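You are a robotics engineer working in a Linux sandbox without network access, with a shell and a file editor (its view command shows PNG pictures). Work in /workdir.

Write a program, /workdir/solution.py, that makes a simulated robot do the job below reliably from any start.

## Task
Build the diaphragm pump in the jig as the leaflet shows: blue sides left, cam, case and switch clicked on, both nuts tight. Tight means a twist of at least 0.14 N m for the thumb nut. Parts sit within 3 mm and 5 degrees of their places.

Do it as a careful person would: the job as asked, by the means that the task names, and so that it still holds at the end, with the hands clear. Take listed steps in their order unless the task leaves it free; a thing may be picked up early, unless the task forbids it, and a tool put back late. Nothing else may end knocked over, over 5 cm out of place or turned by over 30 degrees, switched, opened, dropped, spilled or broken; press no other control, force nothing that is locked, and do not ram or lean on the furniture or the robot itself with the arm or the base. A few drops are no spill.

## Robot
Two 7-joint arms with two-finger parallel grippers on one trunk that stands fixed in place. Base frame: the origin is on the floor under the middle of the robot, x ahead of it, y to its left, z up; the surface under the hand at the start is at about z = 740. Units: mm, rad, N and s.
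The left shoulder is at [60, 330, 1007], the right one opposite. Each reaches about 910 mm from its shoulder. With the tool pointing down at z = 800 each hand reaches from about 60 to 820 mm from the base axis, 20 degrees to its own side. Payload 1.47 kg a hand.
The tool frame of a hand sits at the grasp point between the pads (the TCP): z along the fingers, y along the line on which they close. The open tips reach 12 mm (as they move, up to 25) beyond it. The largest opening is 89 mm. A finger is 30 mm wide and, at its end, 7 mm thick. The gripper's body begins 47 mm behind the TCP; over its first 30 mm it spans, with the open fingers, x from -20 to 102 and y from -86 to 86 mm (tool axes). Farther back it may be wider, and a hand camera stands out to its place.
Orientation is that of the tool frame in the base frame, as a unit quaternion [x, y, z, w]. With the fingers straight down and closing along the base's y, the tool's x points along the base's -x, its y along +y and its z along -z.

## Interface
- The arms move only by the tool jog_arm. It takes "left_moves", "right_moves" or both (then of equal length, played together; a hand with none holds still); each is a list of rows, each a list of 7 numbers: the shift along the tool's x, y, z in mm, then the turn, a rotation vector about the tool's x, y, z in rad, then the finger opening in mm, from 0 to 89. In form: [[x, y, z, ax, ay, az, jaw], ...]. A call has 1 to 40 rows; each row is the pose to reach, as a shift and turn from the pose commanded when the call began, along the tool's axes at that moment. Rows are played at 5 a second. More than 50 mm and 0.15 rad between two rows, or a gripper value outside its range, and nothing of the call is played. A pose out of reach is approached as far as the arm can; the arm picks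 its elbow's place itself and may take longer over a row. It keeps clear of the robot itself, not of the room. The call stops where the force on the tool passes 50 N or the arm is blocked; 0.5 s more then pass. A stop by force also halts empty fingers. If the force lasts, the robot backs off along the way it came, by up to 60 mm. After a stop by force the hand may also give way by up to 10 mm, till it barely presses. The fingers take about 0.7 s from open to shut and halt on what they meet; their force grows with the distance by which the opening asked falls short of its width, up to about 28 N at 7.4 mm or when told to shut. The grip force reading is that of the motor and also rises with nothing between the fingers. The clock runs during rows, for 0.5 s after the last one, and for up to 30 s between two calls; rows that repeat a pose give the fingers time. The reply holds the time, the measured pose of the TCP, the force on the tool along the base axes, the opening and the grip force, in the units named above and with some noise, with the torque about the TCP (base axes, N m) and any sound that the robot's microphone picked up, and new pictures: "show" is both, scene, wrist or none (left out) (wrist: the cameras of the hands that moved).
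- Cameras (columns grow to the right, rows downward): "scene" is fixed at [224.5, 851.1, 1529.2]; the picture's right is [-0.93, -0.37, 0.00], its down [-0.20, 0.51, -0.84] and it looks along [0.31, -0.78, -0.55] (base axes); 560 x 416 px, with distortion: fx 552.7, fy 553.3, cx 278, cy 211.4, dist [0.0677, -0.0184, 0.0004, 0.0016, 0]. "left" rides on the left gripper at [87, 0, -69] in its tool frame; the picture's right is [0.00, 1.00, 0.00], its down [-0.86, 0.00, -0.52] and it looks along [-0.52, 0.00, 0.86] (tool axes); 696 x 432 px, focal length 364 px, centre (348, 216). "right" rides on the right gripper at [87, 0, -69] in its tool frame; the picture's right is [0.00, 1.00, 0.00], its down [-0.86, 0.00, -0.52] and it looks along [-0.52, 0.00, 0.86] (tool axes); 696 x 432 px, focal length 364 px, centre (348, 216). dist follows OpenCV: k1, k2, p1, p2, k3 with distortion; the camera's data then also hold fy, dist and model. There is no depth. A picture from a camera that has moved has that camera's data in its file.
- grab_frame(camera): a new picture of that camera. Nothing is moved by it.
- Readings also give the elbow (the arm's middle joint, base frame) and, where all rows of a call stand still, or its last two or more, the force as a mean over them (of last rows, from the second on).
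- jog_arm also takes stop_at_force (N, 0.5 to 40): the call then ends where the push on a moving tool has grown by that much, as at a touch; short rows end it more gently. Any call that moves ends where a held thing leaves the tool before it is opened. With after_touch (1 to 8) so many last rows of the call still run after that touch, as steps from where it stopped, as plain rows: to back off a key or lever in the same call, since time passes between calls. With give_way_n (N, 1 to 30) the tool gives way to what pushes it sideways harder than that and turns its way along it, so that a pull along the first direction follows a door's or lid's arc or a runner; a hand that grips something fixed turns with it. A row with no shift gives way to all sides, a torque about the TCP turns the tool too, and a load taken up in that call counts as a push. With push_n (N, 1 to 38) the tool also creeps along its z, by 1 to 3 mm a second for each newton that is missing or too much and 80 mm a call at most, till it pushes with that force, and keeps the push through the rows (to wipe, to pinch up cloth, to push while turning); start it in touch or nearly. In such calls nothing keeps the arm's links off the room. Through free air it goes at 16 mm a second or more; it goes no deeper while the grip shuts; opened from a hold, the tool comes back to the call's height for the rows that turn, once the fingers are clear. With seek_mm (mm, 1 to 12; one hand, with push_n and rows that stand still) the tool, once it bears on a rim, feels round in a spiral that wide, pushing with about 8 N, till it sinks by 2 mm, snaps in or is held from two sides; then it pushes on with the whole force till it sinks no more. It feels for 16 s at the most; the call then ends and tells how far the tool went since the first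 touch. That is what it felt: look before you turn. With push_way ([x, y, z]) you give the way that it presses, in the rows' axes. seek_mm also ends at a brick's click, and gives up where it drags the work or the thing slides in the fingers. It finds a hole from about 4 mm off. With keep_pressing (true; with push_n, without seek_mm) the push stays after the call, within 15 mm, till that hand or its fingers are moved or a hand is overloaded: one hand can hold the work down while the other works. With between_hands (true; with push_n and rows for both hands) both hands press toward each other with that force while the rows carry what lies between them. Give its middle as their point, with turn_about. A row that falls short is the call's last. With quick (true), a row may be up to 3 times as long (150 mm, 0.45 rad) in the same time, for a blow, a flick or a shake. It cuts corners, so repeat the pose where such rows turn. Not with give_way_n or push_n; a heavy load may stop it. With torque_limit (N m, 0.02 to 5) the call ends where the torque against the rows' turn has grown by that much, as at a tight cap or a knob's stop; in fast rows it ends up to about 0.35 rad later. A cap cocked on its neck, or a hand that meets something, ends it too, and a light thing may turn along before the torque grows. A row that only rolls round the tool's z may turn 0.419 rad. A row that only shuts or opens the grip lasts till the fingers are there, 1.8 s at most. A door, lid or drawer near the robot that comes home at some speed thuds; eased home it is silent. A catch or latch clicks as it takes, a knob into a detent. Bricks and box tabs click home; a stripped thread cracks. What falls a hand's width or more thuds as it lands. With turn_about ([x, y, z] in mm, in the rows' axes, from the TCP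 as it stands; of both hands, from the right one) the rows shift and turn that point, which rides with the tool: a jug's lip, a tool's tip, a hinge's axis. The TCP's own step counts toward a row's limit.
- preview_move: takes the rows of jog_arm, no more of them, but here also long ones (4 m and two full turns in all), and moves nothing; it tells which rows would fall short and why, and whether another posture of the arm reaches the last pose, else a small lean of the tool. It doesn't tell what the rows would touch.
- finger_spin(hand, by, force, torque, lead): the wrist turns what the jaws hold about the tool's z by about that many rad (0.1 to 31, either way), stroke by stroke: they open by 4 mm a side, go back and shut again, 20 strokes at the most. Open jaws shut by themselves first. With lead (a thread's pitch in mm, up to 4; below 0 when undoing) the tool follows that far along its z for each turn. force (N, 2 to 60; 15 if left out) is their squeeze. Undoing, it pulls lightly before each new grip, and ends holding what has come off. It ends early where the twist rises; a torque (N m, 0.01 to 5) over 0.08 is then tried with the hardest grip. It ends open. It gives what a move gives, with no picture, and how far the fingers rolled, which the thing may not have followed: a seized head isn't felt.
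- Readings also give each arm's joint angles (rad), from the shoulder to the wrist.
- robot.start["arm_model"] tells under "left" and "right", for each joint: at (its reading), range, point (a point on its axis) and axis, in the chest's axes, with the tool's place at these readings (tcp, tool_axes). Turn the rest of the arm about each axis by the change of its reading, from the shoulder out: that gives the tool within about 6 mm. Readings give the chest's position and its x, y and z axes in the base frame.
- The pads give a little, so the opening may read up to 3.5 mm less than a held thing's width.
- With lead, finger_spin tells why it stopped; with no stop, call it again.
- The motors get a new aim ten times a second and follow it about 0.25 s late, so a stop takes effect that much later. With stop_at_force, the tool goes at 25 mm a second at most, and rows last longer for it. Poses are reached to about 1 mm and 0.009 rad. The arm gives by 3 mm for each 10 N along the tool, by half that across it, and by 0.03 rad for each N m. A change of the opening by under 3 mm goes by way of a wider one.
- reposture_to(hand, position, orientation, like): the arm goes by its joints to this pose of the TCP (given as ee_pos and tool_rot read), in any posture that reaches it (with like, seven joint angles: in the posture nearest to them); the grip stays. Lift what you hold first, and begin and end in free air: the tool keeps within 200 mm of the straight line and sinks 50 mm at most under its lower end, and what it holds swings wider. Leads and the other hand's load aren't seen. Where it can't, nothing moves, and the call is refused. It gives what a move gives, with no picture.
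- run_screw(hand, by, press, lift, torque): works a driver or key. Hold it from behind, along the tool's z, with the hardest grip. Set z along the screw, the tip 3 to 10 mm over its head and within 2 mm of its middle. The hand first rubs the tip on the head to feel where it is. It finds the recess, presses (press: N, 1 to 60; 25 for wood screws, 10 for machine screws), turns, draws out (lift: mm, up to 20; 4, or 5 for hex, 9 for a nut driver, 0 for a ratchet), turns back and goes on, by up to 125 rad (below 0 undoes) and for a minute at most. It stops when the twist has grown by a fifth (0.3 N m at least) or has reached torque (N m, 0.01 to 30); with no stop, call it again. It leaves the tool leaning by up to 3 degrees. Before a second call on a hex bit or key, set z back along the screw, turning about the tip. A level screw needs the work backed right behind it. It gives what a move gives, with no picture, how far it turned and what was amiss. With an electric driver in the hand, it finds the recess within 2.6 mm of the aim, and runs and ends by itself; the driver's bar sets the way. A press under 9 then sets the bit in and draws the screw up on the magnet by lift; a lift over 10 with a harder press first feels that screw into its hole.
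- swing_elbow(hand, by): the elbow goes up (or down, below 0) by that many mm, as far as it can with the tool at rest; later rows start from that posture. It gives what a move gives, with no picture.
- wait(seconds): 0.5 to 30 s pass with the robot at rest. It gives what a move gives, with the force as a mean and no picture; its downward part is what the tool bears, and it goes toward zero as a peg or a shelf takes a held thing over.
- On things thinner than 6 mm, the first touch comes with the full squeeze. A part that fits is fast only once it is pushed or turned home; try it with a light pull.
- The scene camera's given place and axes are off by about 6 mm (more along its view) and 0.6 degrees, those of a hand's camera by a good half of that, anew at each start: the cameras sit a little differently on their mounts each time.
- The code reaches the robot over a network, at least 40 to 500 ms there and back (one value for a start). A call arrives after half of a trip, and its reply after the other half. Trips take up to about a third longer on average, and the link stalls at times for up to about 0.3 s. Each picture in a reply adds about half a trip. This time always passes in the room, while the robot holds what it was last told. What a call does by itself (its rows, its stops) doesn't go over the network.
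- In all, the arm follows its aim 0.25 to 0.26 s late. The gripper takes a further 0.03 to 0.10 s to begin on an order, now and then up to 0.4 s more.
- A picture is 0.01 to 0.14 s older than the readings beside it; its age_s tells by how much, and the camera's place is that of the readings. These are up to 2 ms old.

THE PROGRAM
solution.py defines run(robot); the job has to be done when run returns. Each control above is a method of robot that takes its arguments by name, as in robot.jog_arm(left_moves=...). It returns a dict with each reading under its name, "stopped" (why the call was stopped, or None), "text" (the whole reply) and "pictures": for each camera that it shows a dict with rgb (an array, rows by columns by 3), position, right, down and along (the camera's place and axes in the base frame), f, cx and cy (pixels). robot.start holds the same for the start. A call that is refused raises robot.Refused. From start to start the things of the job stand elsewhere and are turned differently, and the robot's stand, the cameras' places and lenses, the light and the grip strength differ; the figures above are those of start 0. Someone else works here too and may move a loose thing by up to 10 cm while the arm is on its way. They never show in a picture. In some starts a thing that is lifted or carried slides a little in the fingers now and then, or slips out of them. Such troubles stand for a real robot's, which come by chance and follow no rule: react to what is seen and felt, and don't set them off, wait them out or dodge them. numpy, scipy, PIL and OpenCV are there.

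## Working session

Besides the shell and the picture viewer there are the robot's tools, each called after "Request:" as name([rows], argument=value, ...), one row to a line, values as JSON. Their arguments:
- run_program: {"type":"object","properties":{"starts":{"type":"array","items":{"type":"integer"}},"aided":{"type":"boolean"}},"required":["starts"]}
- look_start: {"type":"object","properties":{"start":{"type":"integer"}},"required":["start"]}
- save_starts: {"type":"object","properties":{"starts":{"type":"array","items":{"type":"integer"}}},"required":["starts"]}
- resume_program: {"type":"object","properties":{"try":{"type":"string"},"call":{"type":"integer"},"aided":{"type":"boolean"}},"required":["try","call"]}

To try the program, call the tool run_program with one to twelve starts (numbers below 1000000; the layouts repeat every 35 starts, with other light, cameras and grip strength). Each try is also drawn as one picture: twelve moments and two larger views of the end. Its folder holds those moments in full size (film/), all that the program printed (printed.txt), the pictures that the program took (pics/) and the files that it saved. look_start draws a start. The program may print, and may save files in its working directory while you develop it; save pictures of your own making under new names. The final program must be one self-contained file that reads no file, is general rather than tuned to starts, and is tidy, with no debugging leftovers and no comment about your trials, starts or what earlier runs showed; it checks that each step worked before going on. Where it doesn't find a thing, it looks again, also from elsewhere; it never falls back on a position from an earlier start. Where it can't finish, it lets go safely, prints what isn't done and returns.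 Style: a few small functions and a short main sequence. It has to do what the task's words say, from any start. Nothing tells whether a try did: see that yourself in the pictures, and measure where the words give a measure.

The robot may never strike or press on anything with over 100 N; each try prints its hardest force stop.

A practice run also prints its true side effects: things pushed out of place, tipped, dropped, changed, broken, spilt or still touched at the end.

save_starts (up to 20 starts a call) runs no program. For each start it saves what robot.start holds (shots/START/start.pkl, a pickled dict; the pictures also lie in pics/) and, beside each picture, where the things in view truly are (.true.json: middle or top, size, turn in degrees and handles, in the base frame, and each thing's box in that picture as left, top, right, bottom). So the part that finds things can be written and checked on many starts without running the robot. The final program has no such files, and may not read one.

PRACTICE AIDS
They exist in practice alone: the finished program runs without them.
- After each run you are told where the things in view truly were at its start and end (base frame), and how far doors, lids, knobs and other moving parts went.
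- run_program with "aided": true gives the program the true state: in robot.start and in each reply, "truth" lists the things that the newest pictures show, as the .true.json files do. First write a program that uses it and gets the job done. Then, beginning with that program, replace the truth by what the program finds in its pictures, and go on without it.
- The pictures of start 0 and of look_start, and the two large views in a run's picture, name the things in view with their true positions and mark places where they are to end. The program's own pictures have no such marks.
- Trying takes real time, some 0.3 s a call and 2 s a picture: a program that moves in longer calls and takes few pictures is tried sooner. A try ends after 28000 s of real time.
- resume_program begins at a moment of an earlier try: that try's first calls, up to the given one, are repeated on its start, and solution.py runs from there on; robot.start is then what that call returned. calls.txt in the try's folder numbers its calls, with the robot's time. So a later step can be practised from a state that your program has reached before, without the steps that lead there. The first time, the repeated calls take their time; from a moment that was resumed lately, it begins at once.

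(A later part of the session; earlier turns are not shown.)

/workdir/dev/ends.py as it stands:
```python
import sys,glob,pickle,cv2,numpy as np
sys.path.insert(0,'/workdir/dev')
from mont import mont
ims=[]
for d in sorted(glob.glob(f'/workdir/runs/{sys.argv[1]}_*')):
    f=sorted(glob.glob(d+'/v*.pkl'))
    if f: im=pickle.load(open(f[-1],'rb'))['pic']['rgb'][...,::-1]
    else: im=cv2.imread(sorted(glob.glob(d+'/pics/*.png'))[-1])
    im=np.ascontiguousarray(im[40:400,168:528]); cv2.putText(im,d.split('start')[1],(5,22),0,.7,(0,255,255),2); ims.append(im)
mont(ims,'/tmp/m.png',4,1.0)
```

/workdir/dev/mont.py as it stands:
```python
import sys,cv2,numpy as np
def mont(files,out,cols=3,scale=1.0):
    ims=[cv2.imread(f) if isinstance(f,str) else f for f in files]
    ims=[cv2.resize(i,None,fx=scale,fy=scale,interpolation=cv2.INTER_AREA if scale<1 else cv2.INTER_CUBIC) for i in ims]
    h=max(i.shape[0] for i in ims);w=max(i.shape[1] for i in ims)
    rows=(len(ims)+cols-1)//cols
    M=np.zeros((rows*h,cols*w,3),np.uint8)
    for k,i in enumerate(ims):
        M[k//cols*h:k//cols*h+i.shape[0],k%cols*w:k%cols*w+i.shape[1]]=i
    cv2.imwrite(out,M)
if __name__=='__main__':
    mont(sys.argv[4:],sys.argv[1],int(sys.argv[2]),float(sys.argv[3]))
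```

View /tmp/m.png

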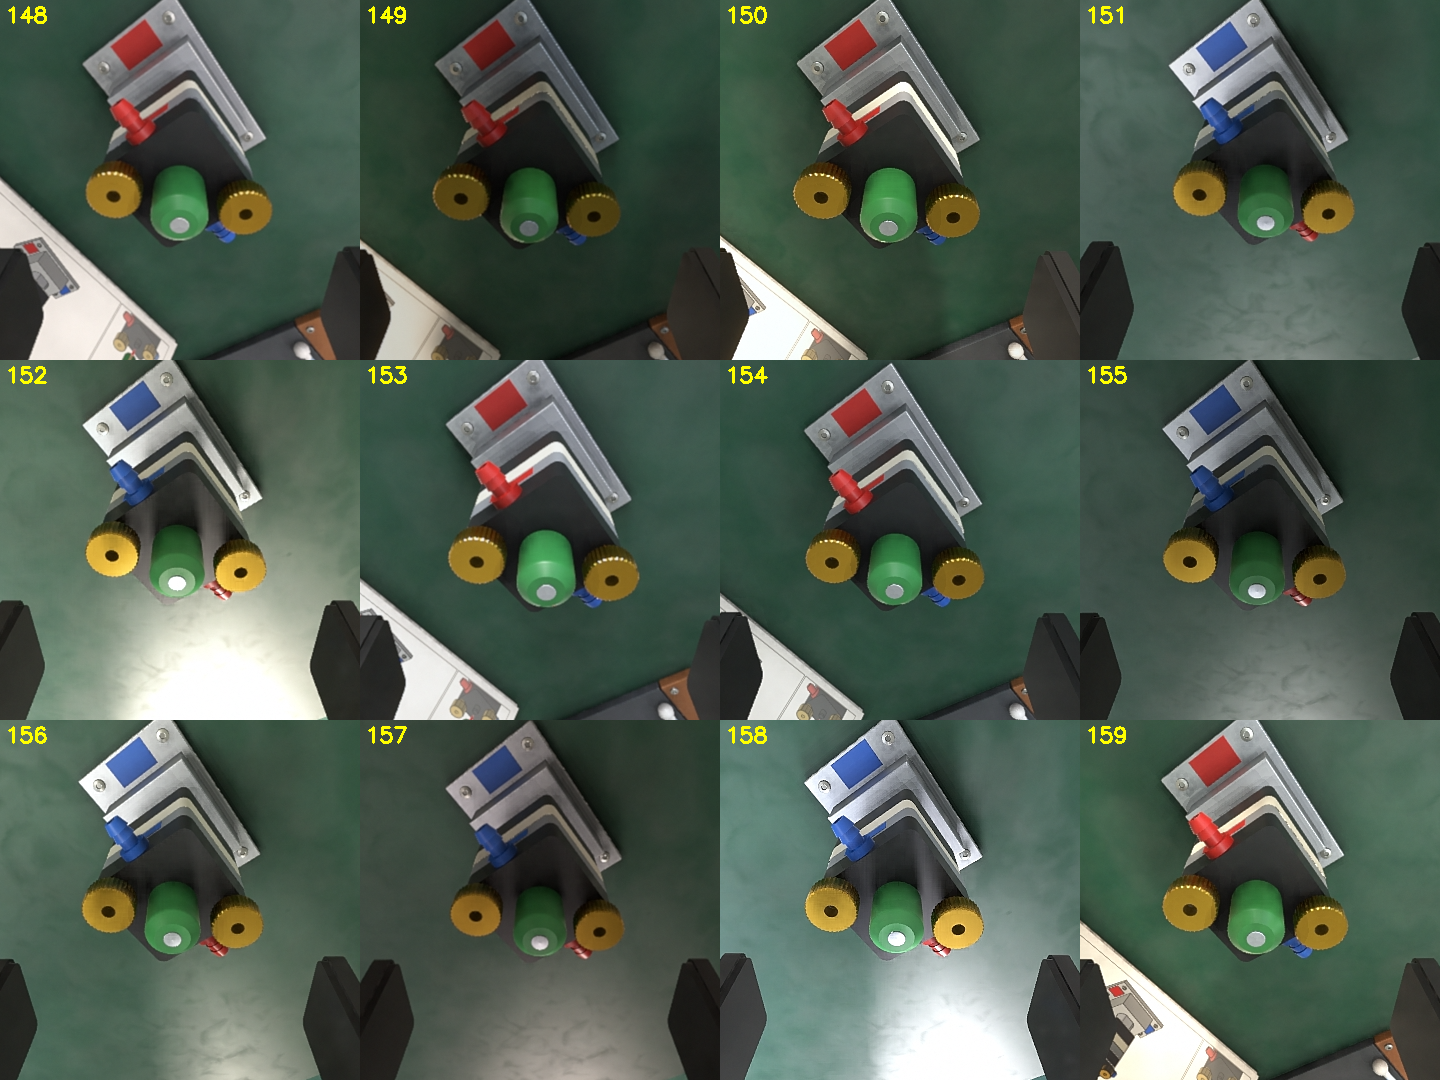

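View /workdir/runs/049_start154/film.png

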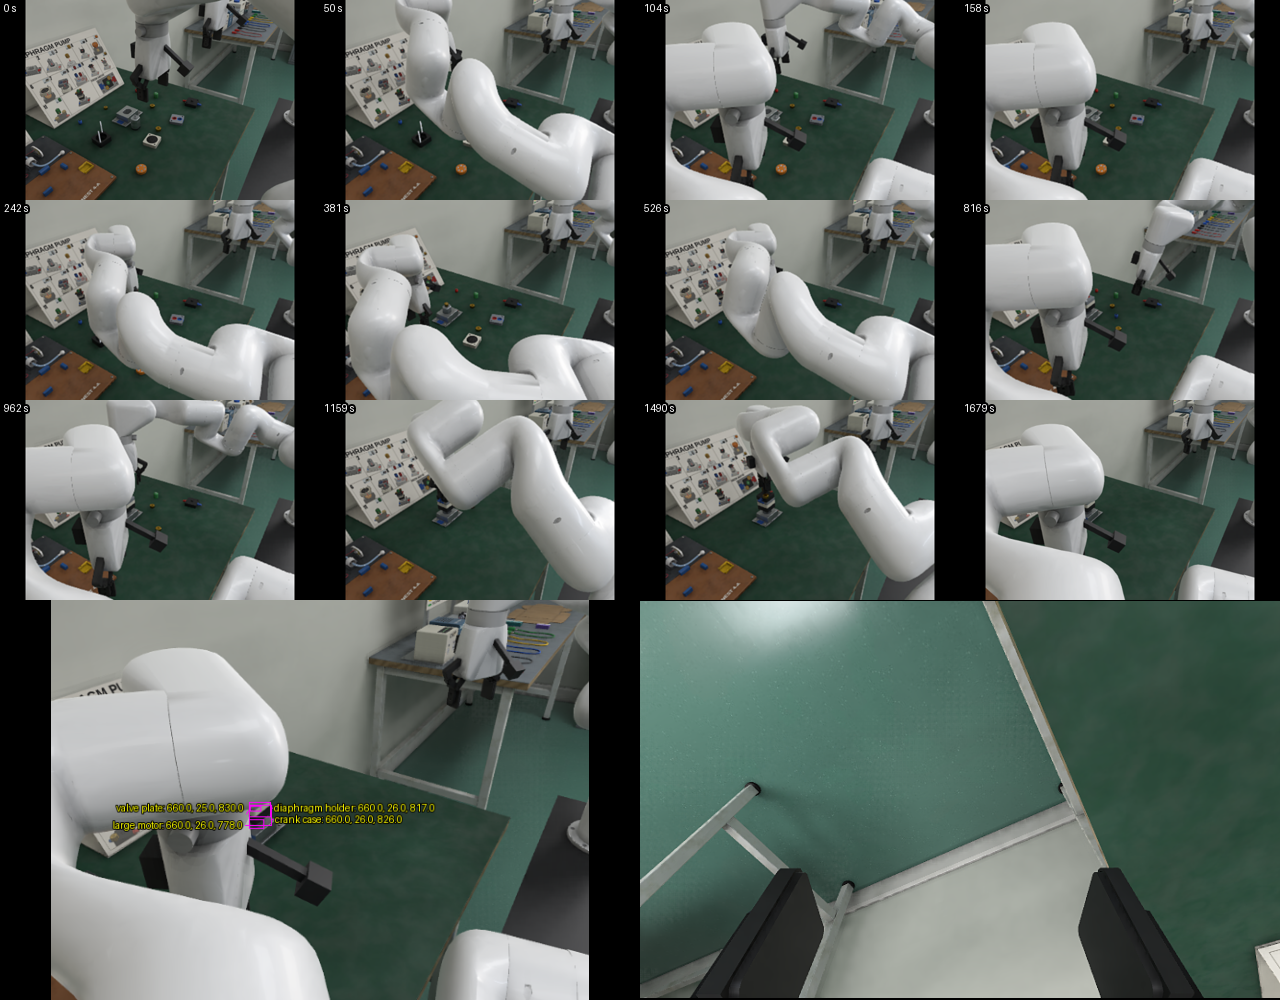

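Request:
run_program(starts=[160,161,162,163,164,165,166,167,168,169,170,171])

```text
start 160: the program ran to its end; ended at 1610 s after 638 calls; force stops 0; side effects: none; picture: runs/050_start160/film.png
truly, at the start (base frame, mm): large motor middle [448.0, 217.0, 772.0], turned -168.0 degrees; wobble plate middle [533.0, 206.0, 748.0], turned 12.0 degrees; diaphragm holder middle [614.0, 260.0, 747.0], turned 25.0 degrees; valve plate middle [766.0, -173.0, 746.0], turned 162.0 degrees; blue inlet valve middle [611.0, -41.0, 748.0], turned -76.0 degrees; red outlet valve middle [760.0, 28.0, 748.0], turned 134.0 degrees; pump head middle [511.0, 21.0, 751.0], turned -111.0 degrees; brass cam middle [778.0, 160.0, 745.0], turned -153.0 degrees; crank case middle [764.0, 269.0, 775.0], turned -163.0 degrees; thumb nut middle [573.0, 130.0, 747.0], turned -179.0 degrees; thumb nut middle [743.0, -54.0, 747.0], turned 75.0 degrees; pressure switch middle [522.0, -110.0, 753.0], turned -141.0 degrees
truly, at the end (base frame, mm): diaphragm holder middle [660.0, 75.0, 817.0], turned 89.0 degrees; valve plate middle [661.0, 75.0, 830.0], turned -91.0 degrees; pump head middle [661.0, 75.0, 847.0], turned -91.0 degrees; crank case middle [660.0, 75.0, 826.0], turned 89.0 degrees; thumb nut middle [641.0, 94.0, 859.0], turned 166.0 degrees; thumb nut middle [679.0, 56.0, 859.0], turned 67.0 degrees; pressure switch middle [661.0, 75.0, 865.0], turned -57.0 degrees; piped intake weight middle [707.0, 364.0, 757.0], turned 90.0 degrees; short intake tube middle [712.0, 415.0, 760.0]; piped bottle collar middle [743.0, 442.0, 770.0], turned -90.0 degrees; leaded battery cell middle [717.0, 538.0, 765.0], turned -180.0 degrees; red cell wire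 middle [734.0, 522.0, 757.0]; black cell wire middle [736.0, 517.0, 757.0]; leaded lamp plate middle [767.0, 405.0, 770.0], turned -90.0 degrees; short feed tube middle [769.0, 450.0, 773.0]; leaded pump middle [767.0, 498.0, 770.0], turned -90.0 degrees
Mishap: the pressure switch slid in the fingers.
Mishap: the pressure switch slid in the fingers.
The pump is built.

start 161: the program ran to its end; ended at 1771 s after 682 calls; force stops 0; side effects: none; picture: runs/050_start161/film.png
truly, at the start (base frame, mm): large motor middle [760.0, -101.0, 772.0], turned -100.0 degrees; wobble plate middle [696.0, 190.0, 748.0], turned -43.0 degrees; diaphragm holder middle [512.0, 108.0, 747.0], turned 41.0 degrees; valve plate middle [411.0, -28.0, 746.0], turned 163.0 degrees; blue inlet valve middle [623.0, 82.0, 748.0], turned -101.0 degrees; red outlet valve middle [678.0, 64.0, 748.0], turned -60.0 degrees; pump head middle [646.0, -303.0, 751.0], turned 174.0 degrees; brass cam middle [677.0, 108.0, 745.0], turned -129.0 degrees; crank case middle [794.0, 144.0, 775.0], turned -171.0 degrees; thumb nut middle [710.0, -114.0, 747.0], turned -113.0 degrees; thumb nut middle [576.0, -75.0, 747.0], turned 24.0 degrees; pressure switch middle [687.0, -174.0, 753.0], turned -86.0 degrees; piped intake weight middle [707.0, 264.0, 757.0], turned 90.0 degrees; short intake tube middle [712.0, 315.0, 760.0]; leaded lamp plate middle [767.0, 305.0, 770.0], turned -90.0 degrees; piped bottle collar middle [743.0, 342.0, 770.0], turned -90.0 degrees
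truly, at the end (base frame, mm): large motor middle [661.0, -25.0, 778.0], turned -90.0 degrees; diaphragm holder middle [660.0, -24.0, 817.0], turned 91.0 degrees; valve plate middle [660.0, -25.0, 830.0], turned -89.0 degrees; blue inlet valve middle [660.0, -14.0, 838.0], turned -122.0 degrees; red outlet valve middle [661.0, -36.0, 838.0], turned 132.0 degrees; pump head middle [661.0, -24.0, 847.0], turned -90.0 degrees; crank case middle [661.0, -25.0, 826.0], turned 90.0 degrees; thumb nut middle [642.0, -6.0, 859.0], turned 15.0 degrees; thumb nut middle [680.0, -44.0, 859.0], turned -77.0 degrees; pressure switch middle [661.0, -24.0, 865.0], turned -179.0 degrees; piped bottle collar middle [743.0, 342.0, 770.0], turned -90.0 degrees; leaded pump middle [767.0, 398.0, 770.0], turned -90.0 degrees; short feed tube middle [769.0, 350.0, 773.0]; leaded lamp plate middle [767.0, 305.0, 770.0], turned -90.0 degrees
Mishap: a move was stopped in row 9 (right hand): the held thing left the tool.
Mishap: a move was stopped in row 14 (right hand): the held thing left the tool.
Mishap: a move was stopped in row 11 (right hand): the held thing left the tool.
The pump is built.

start 162: the program ran to its end; ended at 1527 s after 605 calls; force stops 0; side effects: none; picture: runs/050_start162/film.png
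truly, at the start (base frame, mm): large motor middle [695.0, 202.0, 772.0], turned 108.0 degrees; wobble plate middle [447.0, 253.0, 748.0], turned 0.0 degrees; diaphragm holder middle [397.0, 182.0, 747.0], turned 14.0 degrees; valve plate middle [733.0, -23.0, 746.0], turned 14.0 degrees; blue inlet valve middle [561.0, 36.0, 748.0], turned 89.0 degrees; red outlet valve middle [695.0, 76.0, 748.0], turned 74.0 degrees; pump head middle [604.0, -140.0, 751.0], turned 39.0 degrees; brass cam middle [698.0, 283.0, 745.0], turned -85.0 degrees; crank case middle [548.0, 255.0, 775.0], turned 15.0 degrees; thumb nut middle [390.0, 38.0, 747.0], turned -70.0 degrees; thumb nut middle [439.0, 102.0, 747.0], turned 151.0 degrees; pressure switch middle [504.0, -137.0, 753.0], turned 175.0 degrees
truly, at the end (base frame, mm): diaphragm holder middle [610.0, 125.0, 817.0], turned 90.0 degrees; valve plate middle [610.0, 125.0, 830.0], turned -90.0 degrees; pump head middle [610.0, 125.0, 847.0], turned -90.0 degrees; crank case middle [610.0, 126.0, 826.0], turned 90.0 degrees; thumb nut middle [629.0, 107.0, 859.0], turned -109.0 degrees; thumb nut middle [591.0, 145.0, 859.0], turned 102.0 degrees; pressure switch middle [610.0, 125.0, 865.0], turned -100.0 degrees; piped intake weight middle [657.0, 414.0, 757.0], turned 90.0 degrees; short intake tube middle [662.0, 465.0, 760.0]; piped bottle collar middle [693.0, 492.0, 770.0], turned -90.0 degrees; leaded lamp plate middle [717.0, 455.0, 770.0], turned -90.0 degrees; short feed tube middle [719.0, 500.0, 773.0]; leaded pump middle [717.0, 548.0, 770.0], turned -90.0 degrees
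Mishap: the motor slid in the fingers.
Mishap: the crank case slid in the fingers.
Mishap: the crank case slid in the fingers.
Mishap: a move was stopped in row 12 (right hand): the held thing left the tool.
The pump is built.

start 163: the program ran to its end; ended at 1799 s after 685 calls; force stops 0; side effects: none; picture: runs/050_start163/film.png
truly, at the start (base frame, mm): large motor middle [732.0, -91.0, 772.0], turned -170.0 degrees; wobble plate middle [667.0, 229.0, 748.0], turned -114.0 degrees; diaphragm holder middle [456.0, 105.0, 747.0], turned -129.0 degrees; valve plate middle [743.0, -245.0, 746.0], turned -118.0 degrees; blue inlet valve middle [474.0, 188.0, 748.0], turned 152.0 degrees; red outlet valve middle [681.0, -84.0, 748.0], turned 143.0 degrees; pump head middle [647.0, -192.0, 751.0], turned -108.0 degrees; brass cam middle [736.0, 204.0, 745.0], turned 55.0 degrees; crank case middle [658.0, 139.0, 775.0], turned -111.0 degrees; thumb nut middle [572.0, 49.0, 747.0], turned -25.0 degrees; thumb nut middle [602.0, -88.0, 747.0], turned 155.0 degrees; pressure switch middle [576.0, -192.0, 753.0], turned 157.0 degrees; piped intake weight middle [707.0, 314.0, 757.0], turned 90.0 degrees
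truly, at the end (base frame, mm): large motor middle [660.0, 25.0, 778.0], turned 90.0 degrees; diaphragm holder middle [660.0, 25.0, 817.0], turned -90.0 degrees; valve plate middle [660.0, 25.0, 830.0], turned -90.0 degrees; pump head middle [660.0, 26.0, 847.0], turned -90.0 degrees; crank case middle [660.0, 25.0, 826.0], turned -90.0 degrees; thumb nut middle [679.0, 6.0, 859.0], turned -73.0 degrees; thumb nut middle [641.0, 44.0, 859.0], turned 106.0 degrees; pressure switch middle [660.0, 26.0, 865.0], turned 179.0 degrees; short intake tube middle [712.0, 365.0, 760.0]; piped intake weight middle [707.0, 314.0, 757.0], turned 90.0 degrees; leaded lamp plate middle [767.0, 355.0, 770.0], turned -90.0 degrees
Mishap: a move was stopped in row 7 (left hand): the held thing left the tool.
The pump is built.

start 164: the program ran to its end; ended at 1609 s after 625 calls; force stops 0; side effects: none; picture: runs/050_start164/film.png
truly, at the start (base frame, mm): large motor middle [728.0, 64.0, 772.0], turned 133.0 degrees; wobble plate middle [691.0, 0.0, 748.0], turned -97.0 degrees; diaphragm holder middle [594.0, 192.0, 747.0], turned -179.0 degrees; valve plate middle [428.0, 43.0, 746.0], turned -120.0 degrees; blue inlet valve middle [771.0, -65.0, 748.0], turned 54.0 degrees; red outlet valve middle [512.0, 120.0, 748.0], turned -119.0 degrees; pump head middle [686.0, -100.0, 751.0], turned -105.0 degrees; brass cam middle [714.0, 187.0, 745.0], turned 21.0 degrees; crank case middle [706.0, 265.0, 775.0], turned -97.0 degrees; thumb nut middle [563.0, -11.0, 747.0], turned 143.0 degrees; thumb nut middle [613.0, -85.0, 747.0], turned 109.0 degrees; pressure switch middle [574.0, -180.0, 753.0], turned -133.0 degrees; piped intake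 weight middle [657.0, 364.0, 757.0], turned 90.0 degrees; short intake tube middle [662.0, 415.0, 760.0]; leaded lamp plate middle [717.0, 405.0, 770.0], turned -90.0 degrees; black cell wire middle [686.0, 517.0, 757.0]
truly, at the end (base frame, mm): large motor middle [610.0, 76.0, 778.0], turned 90.0 degrees; diaphragm holder middle [611.0, 75.0, 817.0], turned 90.0 degrees; valve plate middle [610.0, 76.0, 830.0], turned -90.0 degrees; pump head middle [610.0, 76.0, 847.0], turned -90.0 degrees; crank case middle [610.0, 76.0, 826.0], turned -90.0 degrees; thumb nut middle [629.0, 57.0, 859.0], turned 112.0 degrees; thumb nut middle [591.0, 95.0, 859.0], turned 61.0 degrees; pressure switch middle [610.0, 76.0, 865.0], turned -110.0 degrees; piped intake weight middle [657.0, 364.0, 757.0], turned 90.0 degrees; short intake tube middle [662.0, 415.0, 760.0]; leaded lamp plate middle [717.0, 405.0, 770.0], turned -90.0 degrees
Mishap: the motor has been moved.
Mishap: the fingers missed the diaphragm holder.
Mishap: the valve plate slid in the fingers.
Mishap: a move was stopped in row 9 (left hand): the held thing left the tool.
The pump is built.

start 165: the program ran to its end; ended at 1389 s after 571 calls; force stops 0; side effects: none; picture: runs/050_start165/film.png
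truly, at the start (base frame, mm): large motor middle [722.0, 179.0, 772.0], turned -172.0 degrees; wobble plate middle [723.0, 48.0, 748.0], turned -171.0 degrees; diaphragm holder middle [452.0, 159.0, 747.0], turned -87.0 degrees; valve plate middle [667.0, -83.0, 746.0], turned -113.0 degrees; blue inlet valve middle [492.0, -25.0, 748.0], turned -163.0 degrees; red outlet valve middle [484.0, 19.0, 748.0], turned 65.0 degrees; pump head middle [731.0, -202.0, 751.0], turned 13.0 degrees; brass cam middle [722.0, 122.0, 745.0], turned 51.0 degrees; crank case middle [636.0, 154.0, 775.0], turned 119.0 degrees; thumb nut middle [551.0, -178.0, 747.0], turned -146.0 degrees; thumb nut middle [363.0, -67.0, 747.0], turned 175.0 degrees; pressure switch middle [737.0, -131.0, 753.0], turned 16.0 degrees; piped intake weight middle [657.0, 314.0, 757.0], turned 90.0 degrees; short intake tube middle [662.0, 365.0, 760.0]; leaded lamp plate middle [717.0, 355.0, 770.0], turned -90.0 degrees; piped bottle collar middle [693.0, 392.0, 770.0], turned -90.0 degrees
truly, at the end (base frame, mm): diaphragm holder middle [610.0, 26.0, 817.0], turned -90.0 degrees; valve plate middle [610.0, 25.0, 830.0], turned -90.0 degrees; pump head middle [610.0, 25.0, 847.0], turned -90.0 degrees; crank case middle [610.0, 25.0, 826.0], turned 90.0 degrees; thumb nut middle [591.0, 44.0, 859.0], turned -167.0 degrees; thumb nut middle [628.0, 6.0, 859.0], turned 140.0 degrees; pressure switch middle [610.0, 25.0, 865.0], turned 37.0 degrees; short intake tube middle [662.0, 365.0, 760.0]; piped intake weight middle [657.0, 314.0, 757.0], turned 90.0 degrees; piped bottle collar middle [693.0, 392.0, 770.0], turned -90.0 degrees; red cell wire middle [684.0, 472.0, 757.0]; black cell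 wire middle [686.0, 467.0, 757.0]; short feed tube middle [719.0, 400.0, 773.0]; leaded lamp plate middle [717.0, 355.0, 770.0], turned -90.0 degrees; leaded pump middle [717.0, 448.0, 770.0], turned -90.0 degrees; black motor wire middle [737.0, 515.0, 762.0]
Mishap: the motor slid in the fingers.
Mishap: the fingers missed the cam.
The pump is built.

start 166: the program ran to its end; ended at 1588 s after 583 calls; force stops 0; side effects: none; picture: runs/050_start166/film.png
truly, at the start (base frame, mm): large motor middle [823.0, 340.0, 772.0], turned 179.0 degrees; wobble plate middle [541.0, 152.0, 748.0], turned -165.0 degrees; diaphragm holder middle [464.0, 142.0, 747.0], turned -75.0 degrees; valve plate middle [617.0, -51.0, 746.0], turned 32.0 degrees; blue inlet valve middle [578.0, 90.0, 748.0], turned -93.0 degrees; red outlet valve middle [746.0, 175.0, 748.0], turned -16.0 degrees; pump head middle [513.0, 4.0, 751.0], turned -16.0 degrees; brass cam middle [728.0, 237.0, 745.0], turned -166.0 degrees; crank case middle [591.0, 276.0, 775.0], turned -117.0 degrees; thumb nut middle [712.0, -20.0, 747.0], turned 21.0 degrees; thumb nut middle [744.0, 72.0, 747.0], turned 95.0 degrees; pressure switch middle [631.0, -131.0, 753.0], turned -97.0 degrees; piped intake weight middle [707.0, 414.0, 757.0], turned 90.0 degrees; short intake tube middle [712.0, 465.0, 760.0]; leaded lamp plate middle [767.0, 455.0, 770.0], turned -90.0 degrees; piped bottle collar middle [743.0, 492.0, 770.0], turned -90.0 degrees
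truly, at the end (base frame, mm): large motor middle [660.0, 126.0, 778.0], turned 90.0 degrees; diaphragm holder middle [660.0, 125.0, 817.0], turned -90.0 degrees; valve plate middle [660.0, 125.0, 830.0], turned -90.0 degrees; pump head middle [660.0, 126.0, 847.0], turned -90.0 degrees; crank case middle [660.0, 126.0, 826.0], turned -90.0 degrees; thumb nut middle [641.0, 145.0, 859.0], turned 2.0 degrees; thumb nut middle [679.0, 106.0, 859.0], turned 106.0 degrees; pressure switch middle [660.0, 126.0, 865.0], turned 15.0 degrees; piped intake weight middle [707.0, 414.0, 757.0], turned 90.0 degrees; short intake tube middle [712.0, 465.0, 760.0]; piped bottle collar middle [743.0, 492.0, 770.0], turned -90.0 degrees; leaded lamp plate middle [767.0, 455.0, 770.0], turned -90.0 degrees; leaded battery cell middle [717.0, 588.0, 765.0], turned -180.0 degrees; pump clamp middle [545.0, 740.0, 752.0], turned -90.0 degrees; short feed tube middle [769.0, 500.0, 773.0]; black cell wire middle [736.0, 567.0, 757.0]
Mishap: the fingers missed the pump head.
The pump is built.

start 167: the program ran to its end; ended at 1476 s after 647 calls; force stops 0; side effects: none; picture: runs/050_start167/film.png
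truly, at the start (base frame, mm): large motor middle [645.0, 150.0, 772.0], turned -133.0 degrees; wobble plate middle [773.0, 230.0, 748.0], turned -166.0 degrees; diaphragm holder middle [496.0, 73.0, 747.0], turned -7.0 degrees; valve plate middle [646.0, -101.0, 746.0], turned -76.0 degrees; blue inlet valve middle [464.0, 153.0, 748.0], turned 6.0 degrees; red outlet valve middle [537.0, -203.0, 748.0], turned 169.0 degrees; pump head middle [718.0, 56.0, 751.0], turned -64.0 degrees; brass cam middle [732.0, 178.0, 745.0], turned 76.0 degrees; crank case middle [665.0, 233.0, 775.0], turned 140.0 degrees; thumb nut middle [506.0, -82.0, 747.0], turned -8.0 degrees; thumb nut middle [550.0, -117.0, 747.0], turned 84.0 degrees; pressure switch middle [505.0, -126.0, 753.0], turned 19.0 degrees; piped intake weight middle [657.0, 314.0, 757.0], turned 90.0 degrees; short intake tube middle [662.0, 365.0, 760.0]; leaded lamp plate middle [717.0, 355.0, 770.0], turned -90.0 degrees; piped bottle collar middle [693.0, 392.0, 770.0], turned -90.0 degrees
truly, at the end (base frame, mm): diaphragm holder middle [610.0, 25.0, 817.0], turned -90.0 degrees; valve plate middle [610.0, 25.0, 830.0], turned -90.0 degrees; pump head middle [610.0, 25.0, 847.0], turned -90.0 degrees; crank case middle [610.0, 25.0, 826.0], turned 90.0 degrees; thumb nut middle [591.0, 44.0, 859.0], turned -72.0 degrees; short intake tube middle [662.0, 365.0, 760.0]; piped intake weight middle [657.0, 314.0, 757.0], turned 90.0 degrees; piped bottle collar middle [693.0, 392.0, 770.0], turned -90.0 degrees; short feed tube middle [719.0, 400.0, 773.0]; leaded lamp plate middle [717.0, 355.0, 770.0], turned -90.0 degrees; leaded pump middle [717.0, 448.0, 770.0], turned -90.0 degrees; black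 lamp wire middle [761.0, 461.0, 759.0]; red lamp wire middle [767.0, 460.0, 757.0]
Mishap: the fingers missed the wobble plate.
The pump is built.

start 168: the program ran to its end; ended at 1608 s after 646 calls; force stops 0; side effects: none; picture: runs/050_start168/film.png
truly, at the start (base frame, mm): large motor middle [352.0, 185.0, 772.0], turned -135.0 degrees; wobble plate middle [649.0, 155.0, 748.0], turned -22.0 degrees; diaphragm holder middle [367.0, 76.0, 747.0], turned -2.0 degrees; valve plate middle [712.0, -46.0, 746.0], turned -25.0 degrees; blue inlet valve middle [426.0, 26.0, 748.0], turned -167.0 degrees; red outlet valve middle [512.0, -18.0, 748.0], turned 160.0 degrees; pump head middle [556.0, -116.0, 751.0], turned 110.0 degrees; brass cam middle [703.0, 135.0, 745.0], turned 167.0 degrees; crank case middle [612.0, 261.0, 775.0], turned -48.0 degrees; thumb nut middle [475.0, 18.0, 747.0], turned -96.0 degrees; thumb nut middle [451.0, -72.0, 747.0], turned -67.0 degrees; pressure switch middle [631.0, -139.0, 753.0], turned 176.0 degrees; piped intake weight middle [657.0, 364.0, 757.0], turned 90.0 degrees; short intake tube middle [662.0, 414.0, 760.0]
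truly, at the end (base frame, mm): large motor middle [610.0, 75.0, 778.0], turned -91.0 degrees; diaphragm holder middle [610.0, 75.0, 817.0], turned 90.0 degrees; valve plate middle [610.0, 75.0, 830.0], turned -90.0 degrees; pump head middle [610.0, 75.0, 847.0], turned -90.0 degrees; crank case middle [610.0, 75.0, 826.0], turned -90.0 degrees; thumb nut middle [629.0, 56.0, 859.0], turned -138.0 degrees; thumb nut middle [591.0, 94.0, 859.0], turned -109.0 degrees; pressure switch middle [610.0, 75.0, 865.0], turned -160.0 degrees; piped intake weight middle [657.0, 364.0, 757.0], turned 90.0 degrees; short intake tube middle [662.0, 414.0, 760.0]; piped bottle collar middle [693.0, 442.0, 770.0], turned -90.0 degrees; leaded battery cell middle [667.0, 538.0, 765.0], turned -180.0 degrees; pump clamp middle [495.0, 690.0, 752.0], turned -90.0 degrees; leaded lamp plate middle [717.0, 405.0, 770.0], turned -90.0 degrees; black cell wire middle [686.0, 517.0, 757.0]; red cell wire middle [684.0, 522.0, 757.0]
Mishap: the valve plate slid in the fingers.
Mishap: a move was stopped in row 9 (right hand): the held thing left the tool.
Mishap: the pump head slid in the fingers.
The pump is built.

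start 169: the program ran to its end; ended at 1275 s after 515 calls; force stops 0; side effects: none; picture: runs/050_start169/film.png
truly, at the start (base frame, mm): large motor middle [689.0, 107.0, 772.0], turned 70.0 degrees; wobble plate middle [554.0, 33.0, 748.0], turned 147.0 degrees; diaphragm holder middle [481.0, 6.0, 747.0], turned 99.0 degrees; valve plate middle [767.0, 42.0, 746.0], turned 121.0 degrees; blue inlet valve middle [771.0, -21.0, 748.0], turned -53.0 degrees; red outlet valve middle [751.0, -110.0, 748.0], turned 91.0 degrees; pump head middle [695.0, -241.0, 751.0], turned -144.0 degrees; brass cam middle [753.0, 117.0, 745.0], turned 127.0 degrees; crank case middle [578.0, 134.0, 775.0], turned -15.0 degrees; thumb nut middle [637.0, -150.0, 747.0], turned -58.0 degrees; thumb nut middle [520.0, -134.0, 747.0], turned 116.0 degrees; pressure switch middle [591.0, -181.0, 753.0], turned -53.0 degrees; piped intake weight middle [707.0, 264.0, 757.0], turned 90.0 degrees; short intake tube middle [712.0, 315.0, 760.0]
truly, at the end (base frame, mm): large motor middle [660.0, -24.0, 778.0], turned 90.0 degrees; diaphragm holder middle [660.0, -24.0, 817.0], turned 90.0 degrees; valve plate middle [660.0, -24.0, 830.0], turned -90.0 degrees; blue inlet valve middle [660.0, -13.0, 838.0], turned -131.0 degrees; pump head middle [660.0, -24.0, 847.0], turned -90.0 degrees; crank case middle [660.0, -24.0, 826.0], turned -90.0 degrees; thumb nut middle [641.0, -5.0, 859.0], turned -77.0 degrees; thumb nut middle [679.0, -43.0, 859.0], turned 94.0 degrees; pressure switch middle [660.0, -24.0, 865.0], turned -31.0 degrees; pump clamp middle [545.0, 590.0, 752.0], turned -90.0 degrees; leaded battery cell middle [717.0, 438.0, 765.0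], turned -180.0 degrees; short intake tube middle [712.0, 315.0, 760.0]; piped intake weight middle [707.0, 264.0, 757.0], turned 90.0 degrees; red cell wire middle [734.0, 422.0, 757.0]; black cell wire middle [736.0, 417.0, 757.0]; piped bottle collar middle [743.0, 342.0, 770.0], turned -90.0 degrees
The pump is built.

start 170: the program ran to its end; ended at 1484 s after 610 calls; force stops 0; side effects: none; picture: runs/050_start170/film.png
truly, at the start (base frame, mm): large motor middle [568.0, 56.0, 772.0], turned -136.0 degrees; wobble plate middle [781.0, 103.0, 748.0], turned 58.0 degrees; diaphragm holder middle [476.0, -40.0, 747.0], turned 36.0 degrees; valve plate middle [772.0, -53.0, 746.0], turned -166.0 degrees; blue inlet valve middle [533.0, 127.0, 748.0], turned 60.0 degrees; red outlet valve middle [620.0, -213.0, 748.0], turned -66.0 degrees; pump head middle [722.0, -162.0, 751.0], turned 174.0 degrees; brass cam middle [718.0, 181.0, 745.0], turned -154.0 degrees; crank case middle [622.0, 251.0, 775.0], turned -47.0 degrees; thumb nut middle [571.0, -52.0, 747.0], turned -21.0 degrees; thumb nut middle [653.0, -75.0, 747.0], turned 9.0 degrees; pressure switch middle [600.0, -162.0, 753.0], turned -87.0 degrees; piped intake weight middle [707.0, 364.0, 757.0], turned 90.0 degrees; short intake tube middle [712.0, 415.0, 760.0]
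truly, at the end (base frame, mm): large motor middle [660.0, 76.0, 778.0], turned -90.0 degrees; diaphragm holder middle [660.0, 75.0, 817.0], turned 90.0 degrees; valve plate middle [660.0, 75.0, 830.0], turned -90.0 degrees; pump head middle [659.0, 75.0, 847.0], turned -90.0 degrees; crank case middle [660.0, 76.0, 826.0], turned -90.0 degrees; thumb nut middle [679.0, 56.0, 859.0], turned -73.0 degrees; thumb nut middle [641.0, 95.0, 859.0], turned -17.0 degrees; pressure switch middle [659.0, 75.0, 865.0], turned 25.0 degrees; piped intake weight middle [707.0, 364.0, 757.0], turned 90.0 degrees; short intake tube middle [712.0, 415.0, 760.0]; leaded lamp plate middle [767.0, 405.0, 770.0], turned -90.0 degrees
Mishap: the fingers missed the red outlet valve.
The pump is built.

start 171: the program ran to its end; ended at 1483 s after 540 calls; force stops 0; side effects: none; picture: runs/050_start171/film.png
truly, at the start (base frame, mm): large motor middle [723.0, 223.0, 772.0], turned -77.0 degrees; wobble plate middle [605.0, 322.0, 748.0], turned 3.0 degrees; diaphragm holder middle [471.0, 92.0, 747.0], turned 56.0 degrees; valve plate middle [732.0, 57.0, 746.0], turned 76.0 degrees; blue inlet valve middle [462.0, -127.0, 748.0], turned 91.0 degrees; red outlet valve middle [537.0, -162.0, 748.0], turned 144.0 degrees; pump head middle [728.0, -78.0, 751.0], turned -67.0 degrees; brass cam middle [698.0, 177.0, 745.0], turned -15.0 degrees; crank case middle [540.0, 283.0, 775.0], turned 95.0 degrees; thumb nut middle [555.0, -8.0, 747.0], turned 170.0 degrees; thumb nut middle [415.0, 6.0, 747.0], turned 22.0 degrees; pressure switch middle [620.0, -43.0, 753.0], turned 71.0 degrees
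truly, at the end (base frame, mm): diaphragm holder middle [610.0, 126.0, 817.0], turned 90.0 degrees; valve plate middle [611.0, 125.0, 830.0], turned -90.0 degrees; pump head middle [611.0, 125.0, 847.0], turned -90.0 degrees; crank case middle [610.0, 125.0, 826.0], turned 90.0 degrees; thumb nut middle [591.0, 144.0, 859.0], turned 113.0 degrees; thumb nut middle [629.0, 106.0, 859.0], turned -22.0 degrees; pressure switch middle [611.0, 125.0, 865.0], turned 150.0 degrees; piped intake weight middle [657.0, 414.0, 757.0], turned 90.0 degrees; short intake tube middle [662.0, 465.0, 760.0]; piped bottle collar middle [693.0, 492.0, 770.0], turned -90.0 degrees; leaded lamp plate middle [717.0, 455.0, 770.0], turned -90.0 degrees; short feed tube middle [719.0, 500.0, 773.0]
Mishap: the fingers met something on the way to the valve plate.
The pump is built.
```

```bash
cd /workdir && md5sum solution.py && wc -l solution.py && python dev/ends.py 050 && ls -la /tmp/m.png
```

```text
f78399b377ad587027ea4032c5f10478  solution.py
1571 solution.py
-rw-r--r-- 1 agent agent 1990370 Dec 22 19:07 /tmp/m.png
```

View /tmp/m.png

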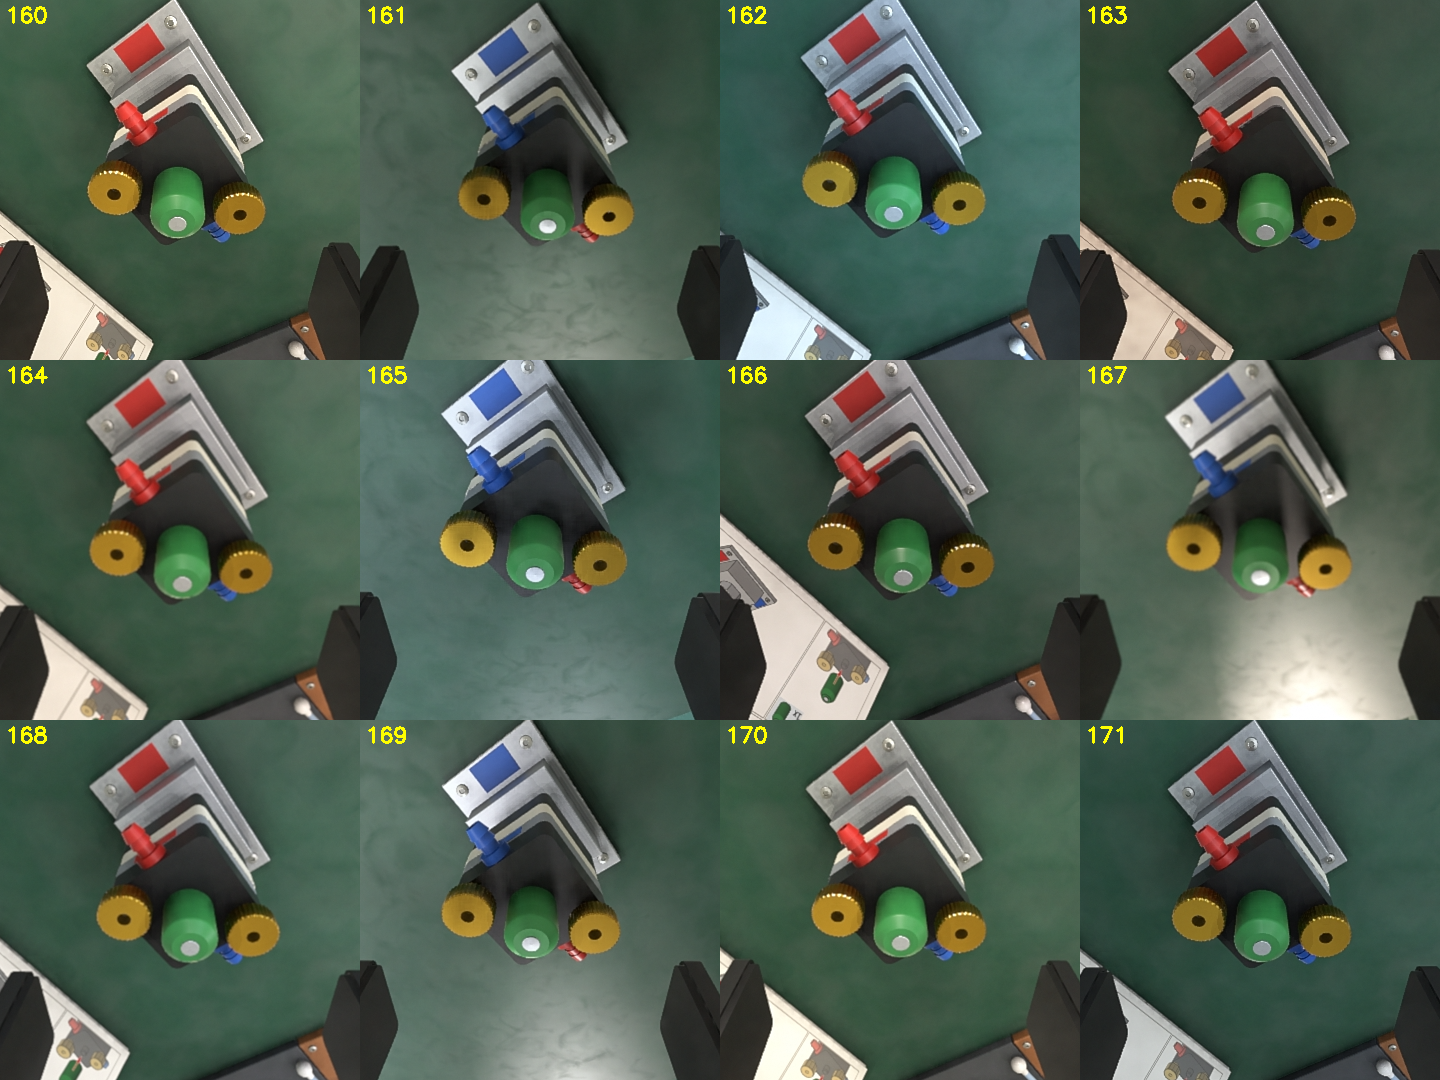

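```bash
cd /workdir && cat dev/ends.py; ls; ls -d */*050* 2>/dev/null | head -30
```

```text
import sys,glob,pickle,cv2,numpy as np
sys.path.insert(0,'/workdir/dev')
from mont import mont
ims=[]
for d in sorted(glob.glob(f'/workdir/runs/{sys.argv[1]}_*')):
    f=sorted(glob.glob(d+'/v*.pkl'))
    if f: im=pickle.load(open(f[-1],'rb'))['pic']['rgb'][...,::-1]
    else: im=cv2.imread(sorted(glob.glob(d+'/pics/*.png'))[-1])
    im=np.ascontiguousarray(im[40:400,168:528]); cv2.putText(im,d.split('start')[1],(5,22),0,.7,(0,255,255),2); ims.append(im)
mont(ims,'/tmp/m.png',4,1.0)
__pycache__
dev
pics
runs
shots
solution.py
src
start0
view
runs/050_start160
runs/050_start161
runs/050_start162
runs/050_start163
runs/050_start164
runs/050_start165
runs/050_start166
runs/050_start167
runs/050_start168
runs/050_start169
runs/050_start170
runs/050_start171
```

```bash
cd /workdir && md5sum solution.py && for d in runs/049_* runs/050_*; do echo "== $d"; cat $d/printed.txt | cut -c1-170; done; grep -nE "open\(|pickle|imwrite|np\.load|truth" solution.py
```

```text
f78399b377ad587027ea4032c5f10478  solution.py
== runs/049_start148
The pump is built.
== runs/049_start149
The pump is built.
== runs/049_start150
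The pump is built.
== runs/049_start151
The pump is built.
== runs/049_start152
The pump is built.
== runs/049_start153
The pump is built.
== runs/049_start154
Mishap: a move was stopped in row 23 (left hand): the held thing left the tool.
Mishap: a move was stopped in row 19 (right hand): the held thing left the tool.
The pump is built.
== runs/049_start155
Mishap: a move was stopped in row 24 (right hand): the held thing left the tool.
The pump is built.
== runs/049_start156
Mishap: the fingers missed the valve plate.
The pump is built.
== runs/049_start157
The pump is built.
== runs/049_start158
The pump is built.
== runs/049_start159
Mishap: the fingers missed the wobble plate.
The pump is built.
== runs/050_start160
Mishap: the pressure switch slid in the fingers.
Mishap: the pressure switch slid in the fingers.
The pump is built.
== runs/050_start161
Mishap: a move was stopped in row 9 (right hand): the held thing left the tool.
Mishap: a move was stopped in row 14 (right hand): the held thing left the tool.
Mishap: a move was stopped in row 11 (right hand): the held thing left the tool.
The pump is built.
== runs/050_start162
Mishap: the motor slid in the fingers.
Mishap: the crank case slid in the fingers.
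Mishap: the crank case slid in the fingers.
Mishap: a move was stopped in row 12 (right hand): the held thing left the tool.
The pump is built.
== runs/050_start163
Mishap: a move was stopped in row 7 (left hand): the held thing left the tool.
The pump is built.
== runs/050_start164
Mishap: the motor has been moved.
Mishap: the fingers missed the diaphragm holder.
Mishap: the valve plate slid in the fingers.
Mishap: a move was stopped in row 9 (left hand): the held thing left the tool.
The pump is built.
== runs/050_start165
Mishap: the motor slid in the fingers.
Mishap: the fingers missed the cam.
The pump is built.
== runs/050_start166
Mishap: the fingers missed the pump head.
The pump is built.
== runs/050_start167
Mishap: the fingers missed the wobble plate.
The pump is built.
== runs/050_start168
Mishap: the valve plate slid in the fingers.
Mishap: a move was stopped in row 9 (right hand): the held thing left the tool.
Mishap: the pump head slid in the fingers.
The pump is built.
== runs/050_start169
The pump is built.
== runs/050_start170
Mishap: the fingers missed the red outlet valve.
The pump is built.
== runs/050_start171
Mishap: the fingers met something on the way to the valve plate.
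The pump is built.
```

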